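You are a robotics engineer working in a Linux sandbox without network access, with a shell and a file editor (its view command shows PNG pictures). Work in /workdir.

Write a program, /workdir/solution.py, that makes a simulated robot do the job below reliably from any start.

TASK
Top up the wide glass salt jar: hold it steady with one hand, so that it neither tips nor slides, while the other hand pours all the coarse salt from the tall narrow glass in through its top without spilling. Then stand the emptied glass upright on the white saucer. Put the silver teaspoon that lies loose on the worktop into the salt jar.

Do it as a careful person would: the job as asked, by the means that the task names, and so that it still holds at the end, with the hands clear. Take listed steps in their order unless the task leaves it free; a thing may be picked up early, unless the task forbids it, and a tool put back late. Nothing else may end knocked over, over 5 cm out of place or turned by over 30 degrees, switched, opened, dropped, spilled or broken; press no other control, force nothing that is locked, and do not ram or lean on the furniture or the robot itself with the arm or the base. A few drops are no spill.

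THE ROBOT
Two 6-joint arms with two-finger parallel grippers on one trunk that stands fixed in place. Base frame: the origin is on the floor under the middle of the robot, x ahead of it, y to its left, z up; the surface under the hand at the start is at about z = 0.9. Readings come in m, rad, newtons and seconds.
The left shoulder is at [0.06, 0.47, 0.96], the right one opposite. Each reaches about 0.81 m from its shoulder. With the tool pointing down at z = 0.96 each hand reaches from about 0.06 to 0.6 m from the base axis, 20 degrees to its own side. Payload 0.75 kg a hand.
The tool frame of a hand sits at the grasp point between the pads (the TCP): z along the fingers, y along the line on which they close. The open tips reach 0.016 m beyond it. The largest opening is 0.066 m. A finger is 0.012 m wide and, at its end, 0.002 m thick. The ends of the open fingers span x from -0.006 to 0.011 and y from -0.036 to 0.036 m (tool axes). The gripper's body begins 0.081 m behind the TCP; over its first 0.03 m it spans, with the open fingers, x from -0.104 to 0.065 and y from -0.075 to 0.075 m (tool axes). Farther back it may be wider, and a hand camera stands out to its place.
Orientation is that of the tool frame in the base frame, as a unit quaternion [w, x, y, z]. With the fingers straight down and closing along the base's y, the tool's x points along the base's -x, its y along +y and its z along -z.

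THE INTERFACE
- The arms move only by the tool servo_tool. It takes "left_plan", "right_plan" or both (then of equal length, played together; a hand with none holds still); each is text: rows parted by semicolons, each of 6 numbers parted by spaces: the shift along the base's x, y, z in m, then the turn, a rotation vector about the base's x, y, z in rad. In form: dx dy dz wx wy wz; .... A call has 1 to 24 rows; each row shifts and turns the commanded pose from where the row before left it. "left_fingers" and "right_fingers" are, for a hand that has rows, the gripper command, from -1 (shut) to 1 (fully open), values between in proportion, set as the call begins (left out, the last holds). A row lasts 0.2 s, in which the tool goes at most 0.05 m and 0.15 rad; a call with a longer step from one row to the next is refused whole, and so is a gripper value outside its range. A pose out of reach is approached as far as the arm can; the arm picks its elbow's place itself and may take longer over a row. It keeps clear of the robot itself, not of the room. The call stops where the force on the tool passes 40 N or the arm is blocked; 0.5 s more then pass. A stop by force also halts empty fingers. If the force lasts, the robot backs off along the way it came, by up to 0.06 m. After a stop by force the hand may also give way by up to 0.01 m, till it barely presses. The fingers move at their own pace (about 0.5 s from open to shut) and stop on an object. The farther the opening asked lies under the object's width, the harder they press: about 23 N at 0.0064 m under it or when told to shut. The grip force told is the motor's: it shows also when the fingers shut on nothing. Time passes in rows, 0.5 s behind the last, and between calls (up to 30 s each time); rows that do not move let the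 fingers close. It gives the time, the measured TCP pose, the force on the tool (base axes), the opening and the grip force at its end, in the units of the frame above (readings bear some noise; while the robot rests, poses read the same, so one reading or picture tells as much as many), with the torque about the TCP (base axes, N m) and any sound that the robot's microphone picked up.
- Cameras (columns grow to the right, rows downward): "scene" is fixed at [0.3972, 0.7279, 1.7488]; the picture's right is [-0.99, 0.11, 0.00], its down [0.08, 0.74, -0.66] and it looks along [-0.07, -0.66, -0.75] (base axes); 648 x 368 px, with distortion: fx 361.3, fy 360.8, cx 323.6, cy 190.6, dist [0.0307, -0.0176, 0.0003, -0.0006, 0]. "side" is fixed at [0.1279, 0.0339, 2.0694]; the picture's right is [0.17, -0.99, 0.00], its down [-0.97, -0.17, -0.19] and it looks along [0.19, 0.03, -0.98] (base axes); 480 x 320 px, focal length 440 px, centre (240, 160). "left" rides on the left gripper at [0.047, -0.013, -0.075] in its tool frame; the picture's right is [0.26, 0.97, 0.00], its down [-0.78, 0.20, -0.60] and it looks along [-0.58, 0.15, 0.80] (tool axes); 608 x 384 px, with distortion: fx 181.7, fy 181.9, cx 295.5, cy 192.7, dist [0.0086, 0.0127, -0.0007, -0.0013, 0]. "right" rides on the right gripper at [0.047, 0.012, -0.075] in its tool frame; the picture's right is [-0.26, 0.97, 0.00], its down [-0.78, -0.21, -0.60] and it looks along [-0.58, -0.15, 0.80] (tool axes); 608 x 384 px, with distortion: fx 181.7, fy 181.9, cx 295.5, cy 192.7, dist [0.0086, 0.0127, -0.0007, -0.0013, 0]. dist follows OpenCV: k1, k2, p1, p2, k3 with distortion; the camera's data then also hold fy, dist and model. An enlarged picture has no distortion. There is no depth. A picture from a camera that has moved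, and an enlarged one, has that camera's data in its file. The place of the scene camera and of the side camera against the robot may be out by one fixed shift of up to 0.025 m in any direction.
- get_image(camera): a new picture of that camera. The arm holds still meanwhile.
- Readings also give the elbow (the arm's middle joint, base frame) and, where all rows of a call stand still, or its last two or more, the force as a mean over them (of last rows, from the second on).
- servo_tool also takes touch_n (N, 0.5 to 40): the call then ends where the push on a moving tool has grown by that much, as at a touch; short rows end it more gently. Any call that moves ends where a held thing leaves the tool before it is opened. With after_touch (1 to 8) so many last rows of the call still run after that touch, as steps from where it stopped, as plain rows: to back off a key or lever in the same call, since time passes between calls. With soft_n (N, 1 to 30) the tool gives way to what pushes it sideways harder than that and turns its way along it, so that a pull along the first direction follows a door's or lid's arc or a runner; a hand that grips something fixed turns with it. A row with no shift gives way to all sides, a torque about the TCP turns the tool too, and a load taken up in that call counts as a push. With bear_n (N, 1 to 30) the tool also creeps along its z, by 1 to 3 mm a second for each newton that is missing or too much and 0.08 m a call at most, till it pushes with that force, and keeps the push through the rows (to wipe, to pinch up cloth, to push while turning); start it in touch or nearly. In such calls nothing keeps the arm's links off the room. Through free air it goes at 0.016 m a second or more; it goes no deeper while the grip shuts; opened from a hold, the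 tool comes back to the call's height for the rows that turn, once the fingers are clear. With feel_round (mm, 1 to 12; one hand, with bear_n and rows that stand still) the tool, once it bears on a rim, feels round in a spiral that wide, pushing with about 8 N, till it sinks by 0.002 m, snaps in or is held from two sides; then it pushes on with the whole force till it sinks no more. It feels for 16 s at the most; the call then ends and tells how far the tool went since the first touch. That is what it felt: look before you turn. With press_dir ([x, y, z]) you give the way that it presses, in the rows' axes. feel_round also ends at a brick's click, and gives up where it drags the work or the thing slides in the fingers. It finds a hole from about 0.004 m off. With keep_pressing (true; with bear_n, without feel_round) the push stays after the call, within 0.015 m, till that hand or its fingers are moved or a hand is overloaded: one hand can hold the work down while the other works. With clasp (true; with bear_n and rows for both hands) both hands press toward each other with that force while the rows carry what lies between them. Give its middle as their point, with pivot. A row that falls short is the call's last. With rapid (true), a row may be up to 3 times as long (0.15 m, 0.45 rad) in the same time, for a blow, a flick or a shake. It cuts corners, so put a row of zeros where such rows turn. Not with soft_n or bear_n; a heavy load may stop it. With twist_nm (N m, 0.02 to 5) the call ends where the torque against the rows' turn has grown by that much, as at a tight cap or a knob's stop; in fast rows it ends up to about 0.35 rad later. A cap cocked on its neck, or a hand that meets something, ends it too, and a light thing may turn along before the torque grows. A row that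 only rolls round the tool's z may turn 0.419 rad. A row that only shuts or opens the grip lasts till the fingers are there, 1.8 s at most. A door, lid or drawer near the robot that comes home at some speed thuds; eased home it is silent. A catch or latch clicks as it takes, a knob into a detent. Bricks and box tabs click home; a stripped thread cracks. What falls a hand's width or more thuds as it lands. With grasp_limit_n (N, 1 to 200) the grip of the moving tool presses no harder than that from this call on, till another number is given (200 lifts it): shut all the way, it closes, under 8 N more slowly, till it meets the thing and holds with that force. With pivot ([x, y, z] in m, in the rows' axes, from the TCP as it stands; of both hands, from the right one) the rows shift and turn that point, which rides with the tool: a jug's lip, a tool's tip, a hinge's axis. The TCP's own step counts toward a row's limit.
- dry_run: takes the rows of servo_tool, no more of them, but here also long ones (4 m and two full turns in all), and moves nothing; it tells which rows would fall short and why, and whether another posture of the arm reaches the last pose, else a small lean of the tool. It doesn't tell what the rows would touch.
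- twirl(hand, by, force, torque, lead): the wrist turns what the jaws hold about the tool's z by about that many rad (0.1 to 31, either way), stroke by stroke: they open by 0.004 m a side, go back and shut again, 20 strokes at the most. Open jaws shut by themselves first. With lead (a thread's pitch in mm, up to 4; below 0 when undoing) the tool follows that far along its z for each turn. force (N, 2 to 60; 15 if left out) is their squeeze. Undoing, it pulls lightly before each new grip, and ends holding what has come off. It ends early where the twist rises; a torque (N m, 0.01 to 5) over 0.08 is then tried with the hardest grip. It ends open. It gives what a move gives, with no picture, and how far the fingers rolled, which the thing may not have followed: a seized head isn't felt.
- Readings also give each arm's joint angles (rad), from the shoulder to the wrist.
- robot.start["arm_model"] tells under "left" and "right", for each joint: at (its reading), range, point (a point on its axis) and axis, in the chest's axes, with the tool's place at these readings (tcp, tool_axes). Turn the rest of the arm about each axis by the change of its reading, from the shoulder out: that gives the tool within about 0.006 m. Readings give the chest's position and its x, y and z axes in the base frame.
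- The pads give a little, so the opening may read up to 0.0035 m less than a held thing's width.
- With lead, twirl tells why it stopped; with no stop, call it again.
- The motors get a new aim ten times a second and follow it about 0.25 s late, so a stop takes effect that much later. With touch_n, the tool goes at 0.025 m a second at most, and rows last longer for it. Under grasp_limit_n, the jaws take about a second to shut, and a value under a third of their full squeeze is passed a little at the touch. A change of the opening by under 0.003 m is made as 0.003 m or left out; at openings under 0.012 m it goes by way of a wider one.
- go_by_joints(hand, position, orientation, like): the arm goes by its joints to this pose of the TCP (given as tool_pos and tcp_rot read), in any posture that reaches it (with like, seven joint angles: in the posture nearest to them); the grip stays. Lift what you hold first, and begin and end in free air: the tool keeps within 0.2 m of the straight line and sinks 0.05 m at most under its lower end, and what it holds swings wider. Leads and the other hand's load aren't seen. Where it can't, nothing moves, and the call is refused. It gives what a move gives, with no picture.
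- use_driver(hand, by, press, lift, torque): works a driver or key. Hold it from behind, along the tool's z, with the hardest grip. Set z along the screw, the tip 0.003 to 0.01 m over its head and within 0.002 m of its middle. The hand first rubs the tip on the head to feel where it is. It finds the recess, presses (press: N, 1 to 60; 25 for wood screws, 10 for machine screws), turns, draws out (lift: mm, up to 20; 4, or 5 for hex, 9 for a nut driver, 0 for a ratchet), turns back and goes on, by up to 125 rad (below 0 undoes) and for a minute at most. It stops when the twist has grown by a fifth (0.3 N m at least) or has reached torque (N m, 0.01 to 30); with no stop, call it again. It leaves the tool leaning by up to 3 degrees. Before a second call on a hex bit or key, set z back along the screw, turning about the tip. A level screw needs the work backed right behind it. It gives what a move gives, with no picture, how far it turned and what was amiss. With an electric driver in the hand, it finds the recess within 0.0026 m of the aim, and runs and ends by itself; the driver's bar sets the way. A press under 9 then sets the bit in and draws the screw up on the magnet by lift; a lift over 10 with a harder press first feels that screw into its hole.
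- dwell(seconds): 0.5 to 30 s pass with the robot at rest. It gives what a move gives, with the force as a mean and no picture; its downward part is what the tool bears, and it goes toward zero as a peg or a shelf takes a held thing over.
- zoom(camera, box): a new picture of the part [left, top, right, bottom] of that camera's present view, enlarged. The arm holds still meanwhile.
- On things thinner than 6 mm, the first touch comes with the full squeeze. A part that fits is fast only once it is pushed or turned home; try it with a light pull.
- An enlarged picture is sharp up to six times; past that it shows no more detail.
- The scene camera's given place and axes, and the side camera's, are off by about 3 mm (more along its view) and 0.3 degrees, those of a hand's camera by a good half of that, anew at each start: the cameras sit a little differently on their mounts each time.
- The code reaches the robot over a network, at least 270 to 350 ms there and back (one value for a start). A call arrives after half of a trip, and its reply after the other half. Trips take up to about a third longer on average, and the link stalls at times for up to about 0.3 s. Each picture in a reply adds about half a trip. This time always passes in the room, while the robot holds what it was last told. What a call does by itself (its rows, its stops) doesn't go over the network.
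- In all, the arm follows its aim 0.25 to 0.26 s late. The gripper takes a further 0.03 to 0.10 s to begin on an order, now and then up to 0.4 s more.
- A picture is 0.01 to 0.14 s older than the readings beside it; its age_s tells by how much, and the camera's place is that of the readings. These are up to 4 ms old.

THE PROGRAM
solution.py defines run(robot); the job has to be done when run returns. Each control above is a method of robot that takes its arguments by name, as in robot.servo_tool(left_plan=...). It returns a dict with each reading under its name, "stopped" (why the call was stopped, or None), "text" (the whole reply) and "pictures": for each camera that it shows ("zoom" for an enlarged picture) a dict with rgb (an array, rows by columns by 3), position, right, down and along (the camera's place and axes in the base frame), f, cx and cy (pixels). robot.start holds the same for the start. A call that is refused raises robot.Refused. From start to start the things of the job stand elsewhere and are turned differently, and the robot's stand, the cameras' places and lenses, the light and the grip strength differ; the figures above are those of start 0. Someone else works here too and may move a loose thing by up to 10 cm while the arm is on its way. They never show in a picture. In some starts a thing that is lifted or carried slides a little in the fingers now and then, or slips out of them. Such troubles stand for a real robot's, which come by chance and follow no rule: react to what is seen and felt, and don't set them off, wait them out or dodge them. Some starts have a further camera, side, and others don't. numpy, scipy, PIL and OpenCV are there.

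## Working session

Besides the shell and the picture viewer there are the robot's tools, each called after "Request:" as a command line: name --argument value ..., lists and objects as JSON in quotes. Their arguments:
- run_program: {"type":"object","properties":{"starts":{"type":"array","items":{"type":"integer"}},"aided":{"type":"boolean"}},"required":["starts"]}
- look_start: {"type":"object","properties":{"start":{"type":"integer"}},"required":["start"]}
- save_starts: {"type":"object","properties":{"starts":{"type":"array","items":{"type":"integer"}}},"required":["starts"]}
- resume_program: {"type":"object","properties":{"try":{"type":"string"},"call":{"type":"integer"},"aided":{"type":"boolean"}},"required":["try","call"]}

Start 0 reads:
time: 0.0
left_tool_pos: [0.3005, 0.4703, 1.1584]
left_tcp_rot: [-0.003, 0.001, 1.0, -0.001]
left_contact_force: [0.0, -0.5, 0.9]
left_ft_torque: [0.03, 0.01, 0.0]
left_opening: 0.066
left_finger_force: 0.0
left_joint angles: [-0.002, -0.337, 0.0, 1.585, 0.002, 1.901, -0.005]
left_elbow: [0.0169, 0.47, 1.2632]
right_tool_pos: [0.3003, -0.4706, 1.1583]
right_tcp_rot: [-0.003, 0.001, 1.0, -0.001]
right_contact_force: [-0.9, 0.4, -0.7]
right_ft_torque: [0.03, -0.05, 0.01]
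right_opening: 0.066
right_finger_force: 0.0
right_joint angles: [-0.002, -0.337, 0.0, 1.585, -0.002, 1.901, 0.0]
right_elbow: [0.017, -0.4699, 1.263]
chest position: [0.0001, 0.0, 0.9601]
chest axes: [[1.0, 0.0, 0.0], [0.0, 1.0, 0.0], [0.0, 0.0, 1.0]]
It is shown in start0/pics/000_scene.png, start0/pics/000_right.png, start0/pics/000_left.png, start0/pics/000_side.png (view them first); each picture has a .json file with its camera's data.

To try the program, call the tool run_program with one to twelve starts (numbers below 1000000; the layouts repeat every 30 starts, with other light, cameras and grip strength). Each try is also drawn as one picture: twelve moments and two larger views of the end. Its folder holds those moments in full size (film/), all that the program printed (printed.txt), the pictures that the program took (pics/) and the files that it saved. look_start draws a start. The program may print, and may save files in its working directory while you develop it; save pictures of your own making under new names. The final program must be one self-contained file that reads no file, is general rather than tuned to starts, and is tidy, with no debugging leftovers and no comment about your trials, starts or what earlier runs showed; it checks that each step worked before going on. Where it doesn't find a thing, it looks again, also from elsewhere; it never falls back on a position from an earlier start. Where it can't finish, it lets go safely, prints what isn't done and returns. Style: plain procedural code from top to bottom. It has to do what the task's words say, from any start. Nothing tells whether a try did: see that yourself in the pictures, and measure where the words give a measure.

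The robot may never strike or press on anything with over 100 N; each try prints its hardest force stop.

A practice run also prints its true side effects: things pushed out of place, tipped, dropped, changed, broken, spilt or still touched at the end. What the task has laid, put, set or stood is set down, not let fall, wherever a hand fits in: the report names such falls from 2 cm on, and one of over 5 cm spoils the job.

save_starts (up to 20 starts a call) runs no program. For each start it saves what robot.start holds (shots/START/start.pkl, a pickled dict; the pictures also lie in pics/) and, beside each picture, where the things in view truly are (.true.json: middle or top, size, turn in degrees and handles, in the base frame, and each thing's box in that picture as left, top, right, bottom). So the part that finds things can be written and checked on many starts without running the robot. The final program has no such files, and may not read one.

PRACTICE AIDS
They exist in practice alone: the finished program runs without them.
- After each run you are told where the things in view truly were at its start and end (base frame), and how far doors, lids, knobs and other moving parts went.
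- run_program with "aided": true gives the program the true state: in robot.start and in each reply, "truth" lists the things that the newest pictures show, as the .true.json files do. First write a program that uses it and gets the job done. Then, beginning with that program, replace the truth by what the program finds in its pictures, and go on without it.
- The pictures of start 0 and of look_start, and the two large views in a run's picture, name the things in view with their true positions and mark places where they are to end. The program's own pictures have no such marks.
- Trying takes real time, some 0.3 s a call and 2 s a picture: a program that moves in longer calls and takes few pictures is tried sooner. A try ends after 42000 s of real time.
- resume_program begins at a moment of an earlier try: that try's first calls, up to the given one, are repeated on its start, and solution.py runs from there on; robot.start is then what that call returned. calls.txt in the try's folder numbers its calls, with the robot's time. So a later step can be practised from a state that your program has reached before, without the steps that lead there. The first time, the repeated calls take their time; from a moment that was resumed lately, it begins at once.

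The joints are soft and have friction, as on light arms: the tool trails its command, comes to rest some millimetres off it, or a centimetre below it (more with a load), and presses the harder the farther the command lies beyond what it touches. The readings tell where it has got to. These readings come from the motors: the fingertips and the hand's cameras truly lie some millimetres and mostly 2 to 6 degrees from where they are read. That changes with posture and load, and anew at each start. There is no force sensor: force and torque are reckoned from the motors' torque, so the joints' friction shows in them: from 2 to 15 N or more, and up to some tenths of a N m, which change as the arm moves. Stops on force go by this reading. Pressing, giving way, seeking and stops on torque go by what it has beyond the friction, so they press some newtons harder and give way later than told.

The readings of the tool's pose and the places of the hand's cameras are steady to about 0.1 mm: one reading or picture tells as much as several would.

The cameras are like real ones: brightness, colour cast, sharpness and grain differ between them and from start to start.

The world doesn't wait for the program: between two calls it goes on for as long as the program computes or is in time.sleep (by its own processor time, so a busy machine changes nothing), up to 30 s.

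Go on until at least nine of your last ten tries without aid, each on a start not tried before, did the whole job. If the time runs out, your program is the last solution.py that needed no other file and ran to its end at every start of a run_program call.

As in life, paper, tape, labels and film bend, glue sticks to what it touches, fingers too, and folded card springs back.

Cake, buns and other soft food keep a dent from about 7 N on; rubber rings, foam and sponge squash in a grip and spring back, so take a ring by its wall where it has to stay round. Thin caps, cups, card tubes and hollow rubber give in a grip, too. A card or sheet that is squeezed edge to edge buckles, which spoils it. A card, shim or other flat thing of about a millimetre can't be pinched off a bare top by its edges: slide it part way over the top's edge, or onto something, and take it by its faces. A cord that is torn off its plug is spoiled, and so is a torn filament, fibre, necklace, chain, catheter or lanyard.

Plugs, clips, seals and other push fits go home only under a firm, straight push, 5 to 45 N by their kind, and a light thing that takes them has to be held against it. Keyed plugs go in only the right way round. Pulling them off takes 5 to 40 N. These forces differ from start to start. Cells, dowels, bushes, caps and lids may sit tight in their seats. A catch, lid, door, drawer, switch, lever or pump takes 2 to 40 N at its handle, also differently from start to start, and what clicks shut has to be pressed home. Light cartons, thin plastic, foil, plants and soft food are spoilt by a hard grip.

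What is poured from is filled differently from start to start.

```bash
cd /workdir; ls -laR . | head -50; cat start0/pics/*.json; nproc; free -g; python3 -c "import sys; print(sys.version)"; pip list 2>/dev/null
```

```text
.:
total 16
drwxr-xr-x  4 agent agent 4096 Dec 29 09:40 .
drwxr-xr-x 22 root  root  4096 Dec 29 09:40 ..
drwxr-xr-x  2 agent agent 4096 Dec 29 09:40 pics
drwxr-xr-x  3 agent agent 4096 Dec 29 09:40 start0

./pics:
total 8
drwxr-xr-x 2 agent agent 4096 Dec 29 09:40 .
drwxr-xr-x 4 agent agent 4096 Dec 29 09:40 ..

./start0:
total 12
drwxr-xr-x 3 agent agent 4096 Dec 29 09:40 .
drwxr-xr-x 4 agent agent 4096 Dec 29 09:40 ..
drwxr-xr-x 2 agent agent 4096 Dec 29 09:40 pics

./start0/pics:
total 1196
drwxr-xr-x 2 agent agent   4096 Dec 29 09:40 .
drwxr-xr-x 3 agent agent   4096 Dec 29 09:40 ..
-rw-r--r-- 1 agent agent    276 Jan  1  1970 000_left.json
-rw-r--r-- 1 agent agent 320513 Jan  1  1970 000_left.png
-rw-r--r-- 1 agent agent    280 Jan  1  1970 000_right.json
-rw-r--r-- 1 agent agent 301634 Jan  1  1970 000_right.png
-rw-r--r-- 1 agent agent    277 Jan  1  1970 000_scene.json
-rw-r--r-- 1 agent agent 329240 Jan  1  1970 000_scene.png
-rw-r--r-- 1 agent agent    198 Jan  1  1970 000_side.json
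-rw-r--r-- 1 agent agent 239627 Jan  1  1970 000_side.png
{"position": [0.2538, 0.4582, 1.2341], "right": [-0.2534, 0.9674, 0.0012], "down": [0.7796, 0.2035, 0.5922], "along": [0.5727, 0.151, -0.8058], "f": 181.7, "cx": 295.5, "cy": 192.7, "fy": 181.9, "dist": [0.0086, 0.0127, -0.0007, -0.0013, 0], "model": "radial", "age_s": 0.021}{"position": [0.2547, -0.4579, 1.2344], "right": [0.2583, 0.9661, -0.0022], "down": [0.7787, -0.2068, 0.5923], "along": [0.5717, -0.1547, -0.8057], "f": 181.7, "cx": 295.5, "cy": 192.7, "fy": 181.9, "dist": [0.0086, 0.0127, -0.0007, -0.0013, 0], "model": "radial", "age_s": 0.037}{"position": [0.3972, 0.7279, 1.7488], "right": [-0.9941, 0.1089, 0.0], "down": [0.0813, 0.7428, -0.6646], "along": [-0.0723, -0.6606, -0.7472], "f": 361.3, "cx": 323.6, "cy": 190.6, "fy": 360.8, "dist": [0.0307, -0.0176, 0.0003, -0.0006, 0], "model": "radial", "age_s": 0.035}{"position": [0.1279, 0.0339, 2.0694], "right": [0.1722, -0.9851, 0.0], "down": [-0.9665, -0.1689, -0.1931], "along": [0.1902, 0.0332, -0.9812], "f": 439.6, "cx": 240.0, "cy": 160.0, "age_s": 0.029}2
               total        used        free      shared  buff/cache   available
Mem:               3           0           3           0           0           3
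Swap:              0           0           0
3.13.15 (main, Aug  5 2026, 12:25:43) [GCC 15.3.0]
```

View /workdir/start0/pics/000_scene.png

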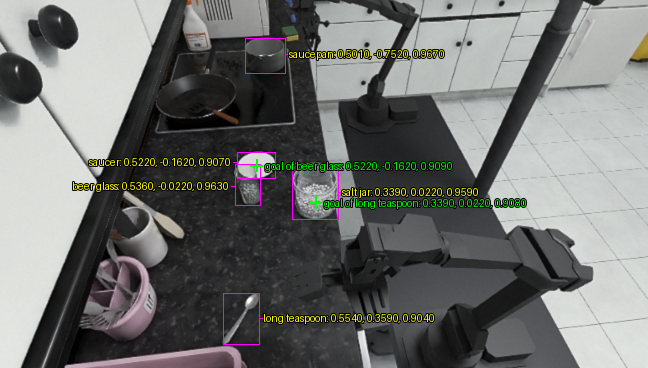

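View /workdir/start0/pics/000_side.png

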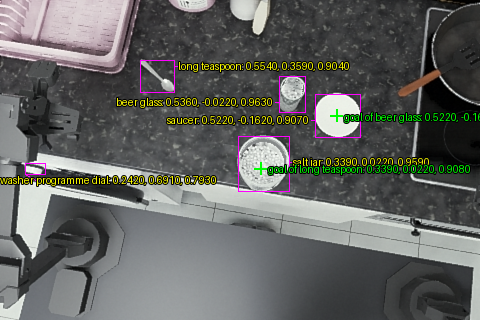

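View /workdir/start0/pics/000_left.png

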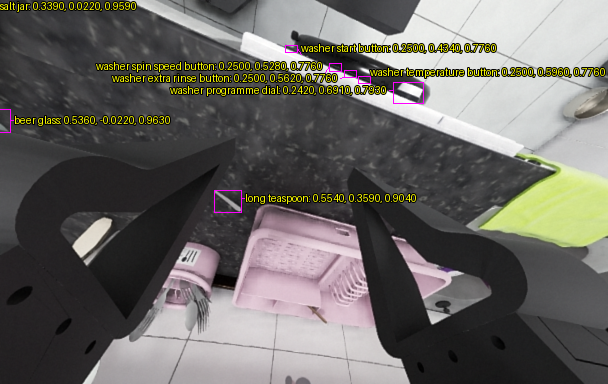

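View /workdir/start0/pics/000_right.png

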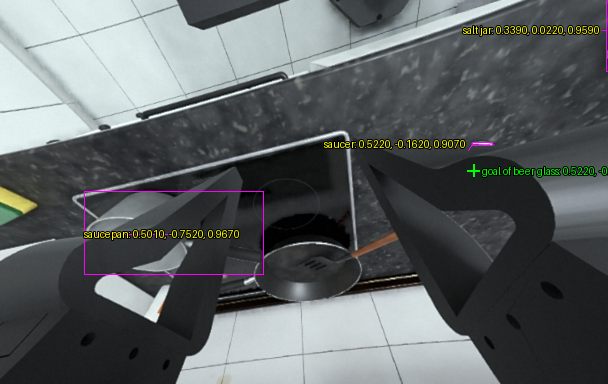

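Request:
save_starts --starts '[0,1,2,3,4,5,6,7,8,9,10,11,12,13,14,15,16,17,18,19]'

```text
shots/0: start.pkl, pics/000_scene.true.json, pics/000_right.true.json, pics/000_left.true.json, pics/000_side.true.json
shots/1: start.pkl, pics/000_scene.true.json, pics/000_right.true.json, pics/000_left.true.json, pics/000_side.true.json
shots/2: start.pkl, pics/000_scene.true.json, pics/000_right.true.json, pics/000_left.true.json, pics/000_side.true.json
shots/3: start.pkl, pics/000_scene.true.json, pics/000_right.true.json, pics/000_left.true.json, pics/000_side.true.json
shots/4: start.pkl, pics/000_scene.true.json, pics/000_right.true.json, pics/000_left.true.json, pics/000_side.true.json
shots/5: start.pkl, pics/000_scene.true.json, pics/000_right.true.json, pics/000_left.true.json, pics/000_side.true.json
shots/6: start.pkl, pics/000_scene.true.json, pics/000_right.true.json, pics/000_left.true.json, pics/000_side.true.json
shots/7: start.pkl, pics/000_scene.true.json, pics/000_right.true.json, pics/000_left.true.json, pics/000_side.true.json
shots/8: start.pkl, pics/000_scene.true.json, pics/000_right.true.json, pics/000_left.true.json, pics/000_side.true.json
shots/9: start.pkl, pics/000_scene.true.json, pics/000_right.true.json, pics/000_left.true.json, pics/000_side.true.json
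shots/10: start.pkl, pics/000_scene.true.json, pics/000_right.true.json, pics/000_left.true.json, pics/000_side.true.json
shots/11: start.pkl, pics/000_scene.true.json, pics/000_right.true.json, pics/000_left.true.json, pics/000_side.true.json
shots/12: start.pkl, pics/000_scene.true.json, pics/000_right.true.json, pics/000_left.true.json, pics/000_side.true.json
shots/13: start.pkl, pics/000_scene.true.json, pics/000_right.true.json, pics/000_left.true.json, pics/000_side.true.json
shots/14: start.pkl, pics/000_scene.true.json, pics/000_right.true.json, pics/000_left.true.json, pics/000_side.true.json
shots/15: start.pkl, pics/000_scene.true.json, pics/000_right.true.json, pics/000_left.true.json, pics/000_side.true.json
shots/16: start.pkl, pics/000_scene.true.json, pics/000_right.true.json, pics/000_left.true.json, pics/000_side.true.json
shots/17: start.pkl, pics/000_scene.true.json, pics/000_right.true.json, pics/000_left.true.json, pics/000_side.true.json
shots/18: start.pkl, pics/000_scene.true.json, pics/000_right.true.json, pics/000_left.true.json, pics/000_side.true.json
shots/19: start.pkl, pics/000_scene.true.json, pics/000_right.true.json, pics/000_left.true.json, pics/000_side.true.json
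```

```bash
cd /workdir; ls -la shots/0 shots/0/pics shots/1/pics; cat shots/0/pics/000_scene.true.json; echo; python3 -c "
import pickle, numpy as np
d=pickle.load(open('shots/0/start.pkl','rb'))
for k,v in d.items():
    if k=='pictures':
        for c,p in v.items():
            print(c,{kk:(vv if kk!='rgb' else vv.shape) for kk,vv in p.items()})
    else: print(k,repr(v))
"; python3 -c "
import numpy, scipy, cv2, PIL; print(numpy.__version__, scipy.__version__, cv2.__version__, PIL.__version__)"; python3 -c "import matplotlib; print(matplotlib.__version__)"; ls /usr/local/lib/python3*/site-packages; which gcc g++
```

```text
shots/0:
total 2536
drwxr-xr-x  3 agent agent    4096 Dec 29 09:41 .
drwxr-xr-x 22 agent agent    4096 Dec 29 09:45 ..
drwxr-xr-x  2 agent agent    4096 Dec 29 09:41 pics
-rw-r--r--  1 agent agent 2582425 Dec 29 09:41 start.pkl

shots/0/pics:
total 1176
drwxr-xr-x 2 agent agent   4096 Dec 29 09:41 .
drwxr-xr-x 3 agent agent   4096 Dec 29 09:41 ..
-rw-r--r-- 1 agent agent    276 Jan  1  1970 000_left.json
-rw-r--r-- 1 agent agent 310495 Jan  1  1970 000_left.png
-rw-r--r-- 1 agent agent   1964 Jan  1  1970 000_left.true.json
-rw-r--r-- 1 agent agent    280 Jan  1  1970 000_right.json
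-rw-r--r-- 1 agent agent 300202 Jan  1  1970 000_right.png
-rw-r--r-- 1 agent agent   1828 Jan  1  1970 000_right.true.json
-rw-r--r-- 1 agent agent    277 Jan  1  1970 000_scene.json
-rw-r--r-- 1 agent agent 319205 Jan  1  1970 000_scene.png
-rw-r--r-- 1 agent agent   1887 Jan  1  1970 000_scene.true.json
-rw-r--r-- 1 agent agent    198 Jan  1  1970 000_side.json
-rw-r--r-- 1 agent agent 226609 Jan  1  1970 000_side.png
-rw-r--r-- 1 agent agent   1883 Jan  1  1970 000_side.true.json

shots/1/pics:
total 1284
drwxr-xr-x 2 agent agent   4096 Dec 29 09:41 .
drwxr-xr-x 3 agent agent   4096 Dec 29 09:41 ..
-rw-r--r-- 1 agent agent    277 Jan  1  1970 000_left.json
-rw-r--r-- 1 agent agent 352944 Jan  1  1970 000_left.png
-rw-r--r-- 1 agent agent   2030 Jan  1  1970 000_left.true.json
-rw-r--r-- 1 agent agent    280 Jan  1  1970 000_right.json
-rw-r--r-- 1 agent agent 317557 Jan  1  1970 000_right.png
-rw-r--r-- 1 agent agent   2059 Jan  1  1970 000_right.true.json
-rw-r--r-- 1 agent agent    279 Jan  1  1970 000_scene.json
-rw-r--r-- 1 agent agent 347342 Jan  1  1970 000_scene.png
-rw-r--r-- 1 agent agent   2232 Jan  1  1970 000_scene.true.json
-rw-r--r-- 1 agent agent    197 Jan  1  1970 000_side.json
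-rw-r--r-- 1 agent agent 249102 Jan  1  1970 000_side.png
-rw-r--r-- 1 agent agent   2112 Jan  1  1970 000_side.true.json
{"time_s": 0.0, "things": [{"name": "salt jar", "centre": [0.339, 0.022, 0.959], "size": [0.126, 0.126, 0.119], "yaw": -59.0, "tilt": 0, "foot_top_z": [0.9, 1.019], "box": [292, 163, 338, 219]}, {"name": "beer glass", "centre": [0.536, -0.022, 0.963], "size": [0.062, 0.062, 0.125], "yaw": -98.0, "tilt": 0, "foot_top_z": [0.9, 1.025], "box": [235, 164, 260, 205]}, {"name": "saucer", "centre": [0.522, -0.162, 0.907], "size": [0.124, 0.124, 0.014], "yaw": -23.0, "tilt": 0, "foot_top_z": [0.9, 0.914], "box": [237, 152, 275, 178]}, {"name": "long teaspoon", "centre": [0.554, 0.359, 0.904], "size": [0.135, 0.028, 0.009], "yaw": -125.0, "tilt": 0, "foot_top_z": [0.9, 0.909], "box": [223, 293, 259, 344]}, {"name": "washer start button", "centre": [0.25, 0.434, 0.776], "handles": [[0.248, 0.434, 0.776]], "moves": "slides", "axis": [1.0, 0.0, 0.0], "now": -0.0, "shut_open": [0.0, 0.002]}, {"name": "washer spin speed button", "centre": [0.25, 0.528, 0.776], "handles": [[0.248, 0.528, 0.776]], "moves": "slides", "axis": [1.0, 0.0, 0.0], "now": -0.0, "shut_open": [0.0, 0.002]}, {"name": "washer extra rinse button", "centre": [0.25, 0.562, 0.776], "handles": [[0.248, 0.562, 0.776]], "moves": "slides", "axis": [1.0, 0.0, 0.0], "now": -0.0, "shut_open": [0.0, 0.002]}, {"name": "washer temperature button", "centre": [0.25, 0.596, 0.776], "handles": [[0.248, 0.596, 0.776]], "moves": "slides", "axis": [1.0, 0.0, 0.0], "now": -0.0, "shut_open": [0.0, 0.002]}, {"name": "saucepan", "centre": [0.501, -0.752, 0.967], "size": [0.332, 0.166, 0.124], "yaw": 75.0, "tilt": 0, "foot_top_z": [0.905, 1.029], "handles": [[0.527, -0.655, 1.006]], "box": [245, 38, 285, 73]}, {"name": "washer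 programme dial", "centre": [0.242, 0.691, 0.793], "handles": [[0.237, 0.691, 0.793]], "moves": "turns", "axis": [1.0, 0.0, 0.0], "pivot": [0.254, 0.691, 0.793], "now": 0.0, "shut_open": [0.0, 270.0]}]}
stopped None
text 'time: 0.0\nleft_tool_pos: [0.3005, 0.4703, 1.1584]\nleft_tcp_rot: [-0.003, 0.001, 1.0, -0.001]\nleft_contact_force: [0.0, -0.5, 0.9]\nleft_ft_torque: [0.03, 0.01, 0.0]\nleft_opening: 0.066\nleft_finger_force: 0.0\nleft_joint angles: [-0.002, -0.337, 0.0, 1.585, 0.002, 1.901, -0.005]\nleft_elbow: [0.0169, 0.47, 1.2632]\nright_tool_pos: [0.3003, -0.4706, 1.1583]\nright_tcp_rot: [-0.003, 0.001, 1.0, -0.001]\nright_contact_force: [-0.9, 0.4, -0.7]\nright_ft_torque: [0.03, -0.05, 0.01]\nright_opening: 0.066\nright_finger_force: 0.0\nright_joint angles: [-0.002, -0.337, 0.0, 1.585, -0.002, 1.901, 0.0]\nright_elbow: [0.017, -0.4699, 1.263]\nchest position: [0.0001, 0.0, 0.9601]\nchest axes: [[1.0, 0.0, 0.0], [0.0, 1.0, 0.0], [0.0, 0.0, 1.0]]'
time 0.0
left_tool_pos [0.3005, 0.4703, 1.1584]
left_tcp_rot [-0.003, 0.001, 1.0, -0.001]
left_contact_force [0.0, -0.5, 0.9]
left_ft_torque [0.03, 0.01, 0.0]
left_opening 0.066
left_finger_force 0.0
left_joint angles [-0.002, -0.337, 0.0, 1.585, 0.002, 1.901, -0.005]
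left_elbow [0.0169, 0.47, 1.2632]
right_tool_pos [0.3003, -0.4706, 1.1583]
right_tcp_rot [-0.003, 0.001, 1.0, -0.001]
right_contact_force [-0.9, 0.4, -0.7]
right_ft_torque [0.03, -0.05, 0.01]
right_opening 0.066
right_finger_force 0.0
right_joint angles [-0.002, -0.337, 0.0, 1.585, -0.002, 1.901, 0.0]
right_elbow [0.017, -0.4699, 1.263]
chest position [0.0001, 0.0, 0.9601]
chest axes [[1.0, 0.0, 0.0], [0.0, 1.0, 0.0], [0.0, 0.0, 1.0]]
scene {'position': array([0.3972, 0.7279, 1.7488]), 'right': array([-0.9941,  0.1089,  0.    ]), 'down': array([ 0.0813,  0.7428, -0.6646]), 'along': array([-0.0723, -0.6606, -0.7472]), 'f': 361.3, 'cx': 323.6, 'cy': 190.6, 'fy': 360.8, 'dist': array([ 0.0307, -0.0176,  0.0003, -0.0006,  0.    ]), 'model': 'radial', 'age_s': 0.035, 'rgb': (368, 648, 3)}
right {'position': array([ 0.2547, -0.4579,  1.2344]), 'right': array([ 0.2583,  0.9661, -0.0022]), 'down': array([ 0.7787, -0.2068,  0.5923]), 'along': array([ 0.5717, -0.1547, -0.8057]), 'f': 181.7, 'cx': 295.5, 'cy': 192.7, 'fy': 181.9, 'dist': array([ 0.0086,  0.0127, -0.0007, -0.0013,  0.    ]), 'model': 'radial', 'age_s': 0.037, 'rgb': (384, 608, 3)}
left {'position': array([0.2538, 0.4582, 1.2341]), 'right': array([-0.2534,  0.9674,  0.0012]), 'down': array([0.7796, 0.2035, 0.5922]), 'along': array([ 0.5727,  0.151 , -0.8058]), 'f': 181.7, 'cx': 295.5, 'cy': 192.7, 'fy': 181.9, 'dist': array([ 0.0086,  0.0127, -0.0007, -0.0013,  0.    ]), 'model': 'radial', 'age_s': 0.021, 'rgb': (384, 608, 3)}
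side {'position': array([0.1279, 0.0339, 2.0694]), 'right': array([ 0.1722, -0.9851,  0.    ]), 'down': array([-0.9665, -0.1689, -0.1931]), 'along': array([ 0.1902,  0.0332, -0.9812]), 'f': 439.6, 'cx': 240.0, 'cy': 160.0, 'age_s': 0.029, 'rgb': (320, 480, 3)}
arm_model {'left': {'at': [-0.00192, -0.33667, 0.0, 1.58511, 0.00122, 1.89979, -0.00454], 'range': [[-3.05433, 3.05433], [-1.81514, 1.22173], [0.0, 0.0], [0.03491, 3.10669], [-3.05433, 3.05433], [-1.8326, 2.19911], [-3.05433, 3.05433]], 'point': [[0.06, 0.47, -0.048], [0.06, 0.47, 0.0], [0.06, 0.47, 0.0], [0.0171, 0.4699, 0.3028], [0.2068, 0.4703, 0.3662], [0.3017, 0.4705, 0.3978], [0.301, 0.4703, 0.2931]], 'axis': [[0.0, 0.0, -1.0], [-0.0019, 1.0, 0.0], [0.0, 0.0, 0.0], [-0.0019, 1.0, 0.0], [-0.9485, -0.0018, -0.3167], [-0.0016, 1.0, -0.0011], [0.0068, 0.0011, 1.0]], 'slides': [False, False, False, False, False, False, False], 'tcp': [0.3004, 0.4702, 0.1981], 'tool_axes': [[-1.0, 0.0023, 0.006], [0.0023, 1.0, -0.0012], [-0.006, -0.0011, -1.0]]}, 'right': {'at': [-0.00105, -0.33667, 0.0, 1.58441, -0.00209, 1.90101, -0.00052], 'range': [[-3.05433, 3.05433], [-1.81514, 1.22173], [0.0, 0.0], [0.03491, 3.10669], [-3.05433, 3.05433], [-1.8326, 2.19911], [-3.05433, 3.05433]], 'point': [[0.06, -0.47, -0.0481], [0.06, -0.47, 0.0], [0.06, -0.47, 0.0], [0.0171, -0.47, 0.3028], [0.2067, -0.4701, 0.3663], [0.3016, -0.4702, 0.3981], [0.3008, -0.4704, 0.2933]], 'axis': [[0.0, 0.0, 1.0], [0.001, 1.0, 0.0], [0.0, 0.0, 0.0], [0.001, 1.0, 0.0], [0.9483, -0.0009, 0.3175], [0.0016, 1.0, -0.0019], [-0.0071, -0.0019, -1.0]], 'slides': [False, False, False, False, False, False, False], 'tcp': [0.3002, -0.4706, 0.1983], 'tool_axes': [[-1.0, 0.0019, 0.0063], [0.0019, 1.0, -0.0019], [-0.0063, -0.0019, -1.0]]}}
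2.3.5 1.16.1 4.12.0 12.3.0Traceback (most recent call last):
  File "<string>", line 1, in <module>
    import matplotlib; print(matplotlib.__version__)
    ^^^^^^^^^^^^^^^^^
ModuleNotFoundError: No module named 'matplotlib'
which: no gcc in (/usr/local/sbin:/usr/local/bin:/usr/sbin:/usr/bin:/sbin:/bin)
which: no g++ in (/usr/local/sbin:/usr/local/bin:/usr/sbin:/usr/bin:/sbin:/bin)
```

Request:
save_starts --starts '[20,21,22,23,24,25,26,27,28,29,30,31,32,33,34,35,36,37,38,39]'

```text
shots/20: start.pkl, pics/000_scene.true.json, pics/000_right.true.json, pics/000_left.true.json, pics/000_side.true.json
shots/21: start.pkl, pics/000_scene.true.json, pics/000_right.true.json, pics/000_left.true.json, pics/000_side.true.json
shots/22: start.pkl, pics/000_scene.true.json, pics/000_right.true.json, pics/000_left.true.json, pics/000_side.true.json
shots/23: start.pkl, pics/000_scene.true.json, pics/000_right.true.json, pics/000_left.true.json, pics/000_side.true.json
shots/24: start.pkl, pics/000_scene.true.json, pics/000_right.true.json, pics/000_left.true.json, pics/000_side.true.json
shots/25: start.pkl, pics/000_scene.true.json, pics/000_right.true.json, pics/000_left.true.json, pics/000_side.true.json
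shots/26: start.pkl, pics/000_scene.true.json, pics/000_right.true.json, pics/000_left.true.json, pics/000_side.true.json
shots/27: start.pkl, pics/000_scene.true.json, pics/000_right.true.json, pics/000_left.true.json, pics/000_side.true.json
shots/28: start.pkl, pics/000_scene.true.json, pics/000_right.true.json, pics/000_left.true.json, pics/000_side.true.json
shots/29: start.pkl, pics/000_scene.true.json, pics/000_right.true.json, pics/000_left.true.json, pics/000_side.true.json
shots/30: start.pkl, pics/000_scene.true.json, pics/000_right.true.json, pics/000_left.true.json, pics/000_side.true.json
shots/31: start.pkl, pics/000_scene.true.json, pics/000_right.true.json, pics/000_left.true.json, pics/000_side.true.json
shots/32: start.pkl, pics/000_scene.true.json, pics/000_right.true.json, pics/000_left.true.json, pics/000_side.true.json
shots/33: start.pkl, pics/000_scene.true.json, pics/000_right.true.json, pics/000_left.true.json, pics/000_side.true.json
shots/34: start.pkl, pics/000_scene.true.json, pics/000_right.true.json, pics/000_left.true.json, pics/000_side.true.json
shots/35: start.pkl, pics/000_scene.true.json, pics/000_right.true.json, pics/000_left.true.json, pics/000_side.true.json
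shots/36: start.pkl, pics/000_scene.true.json, pics/000_right.true.json, pics/000_left.true.json, pics/000_side.true.json
shots/37: start.pkl, pics/000_scene.true.json, pics/000_right.true.json, pics/000_left.true.json, pics/000_side.true.json
shots/38: start.pkl, pics/000_scene.true.json, pics/000_right.true.json, pics/000_left.true.json, pics/000_side.true.json
shots/39: start.pkl, pics/000_scene.true.json, pics/000_right.true.json, pics/000_left.true.json, pics/000_side.true.json
```

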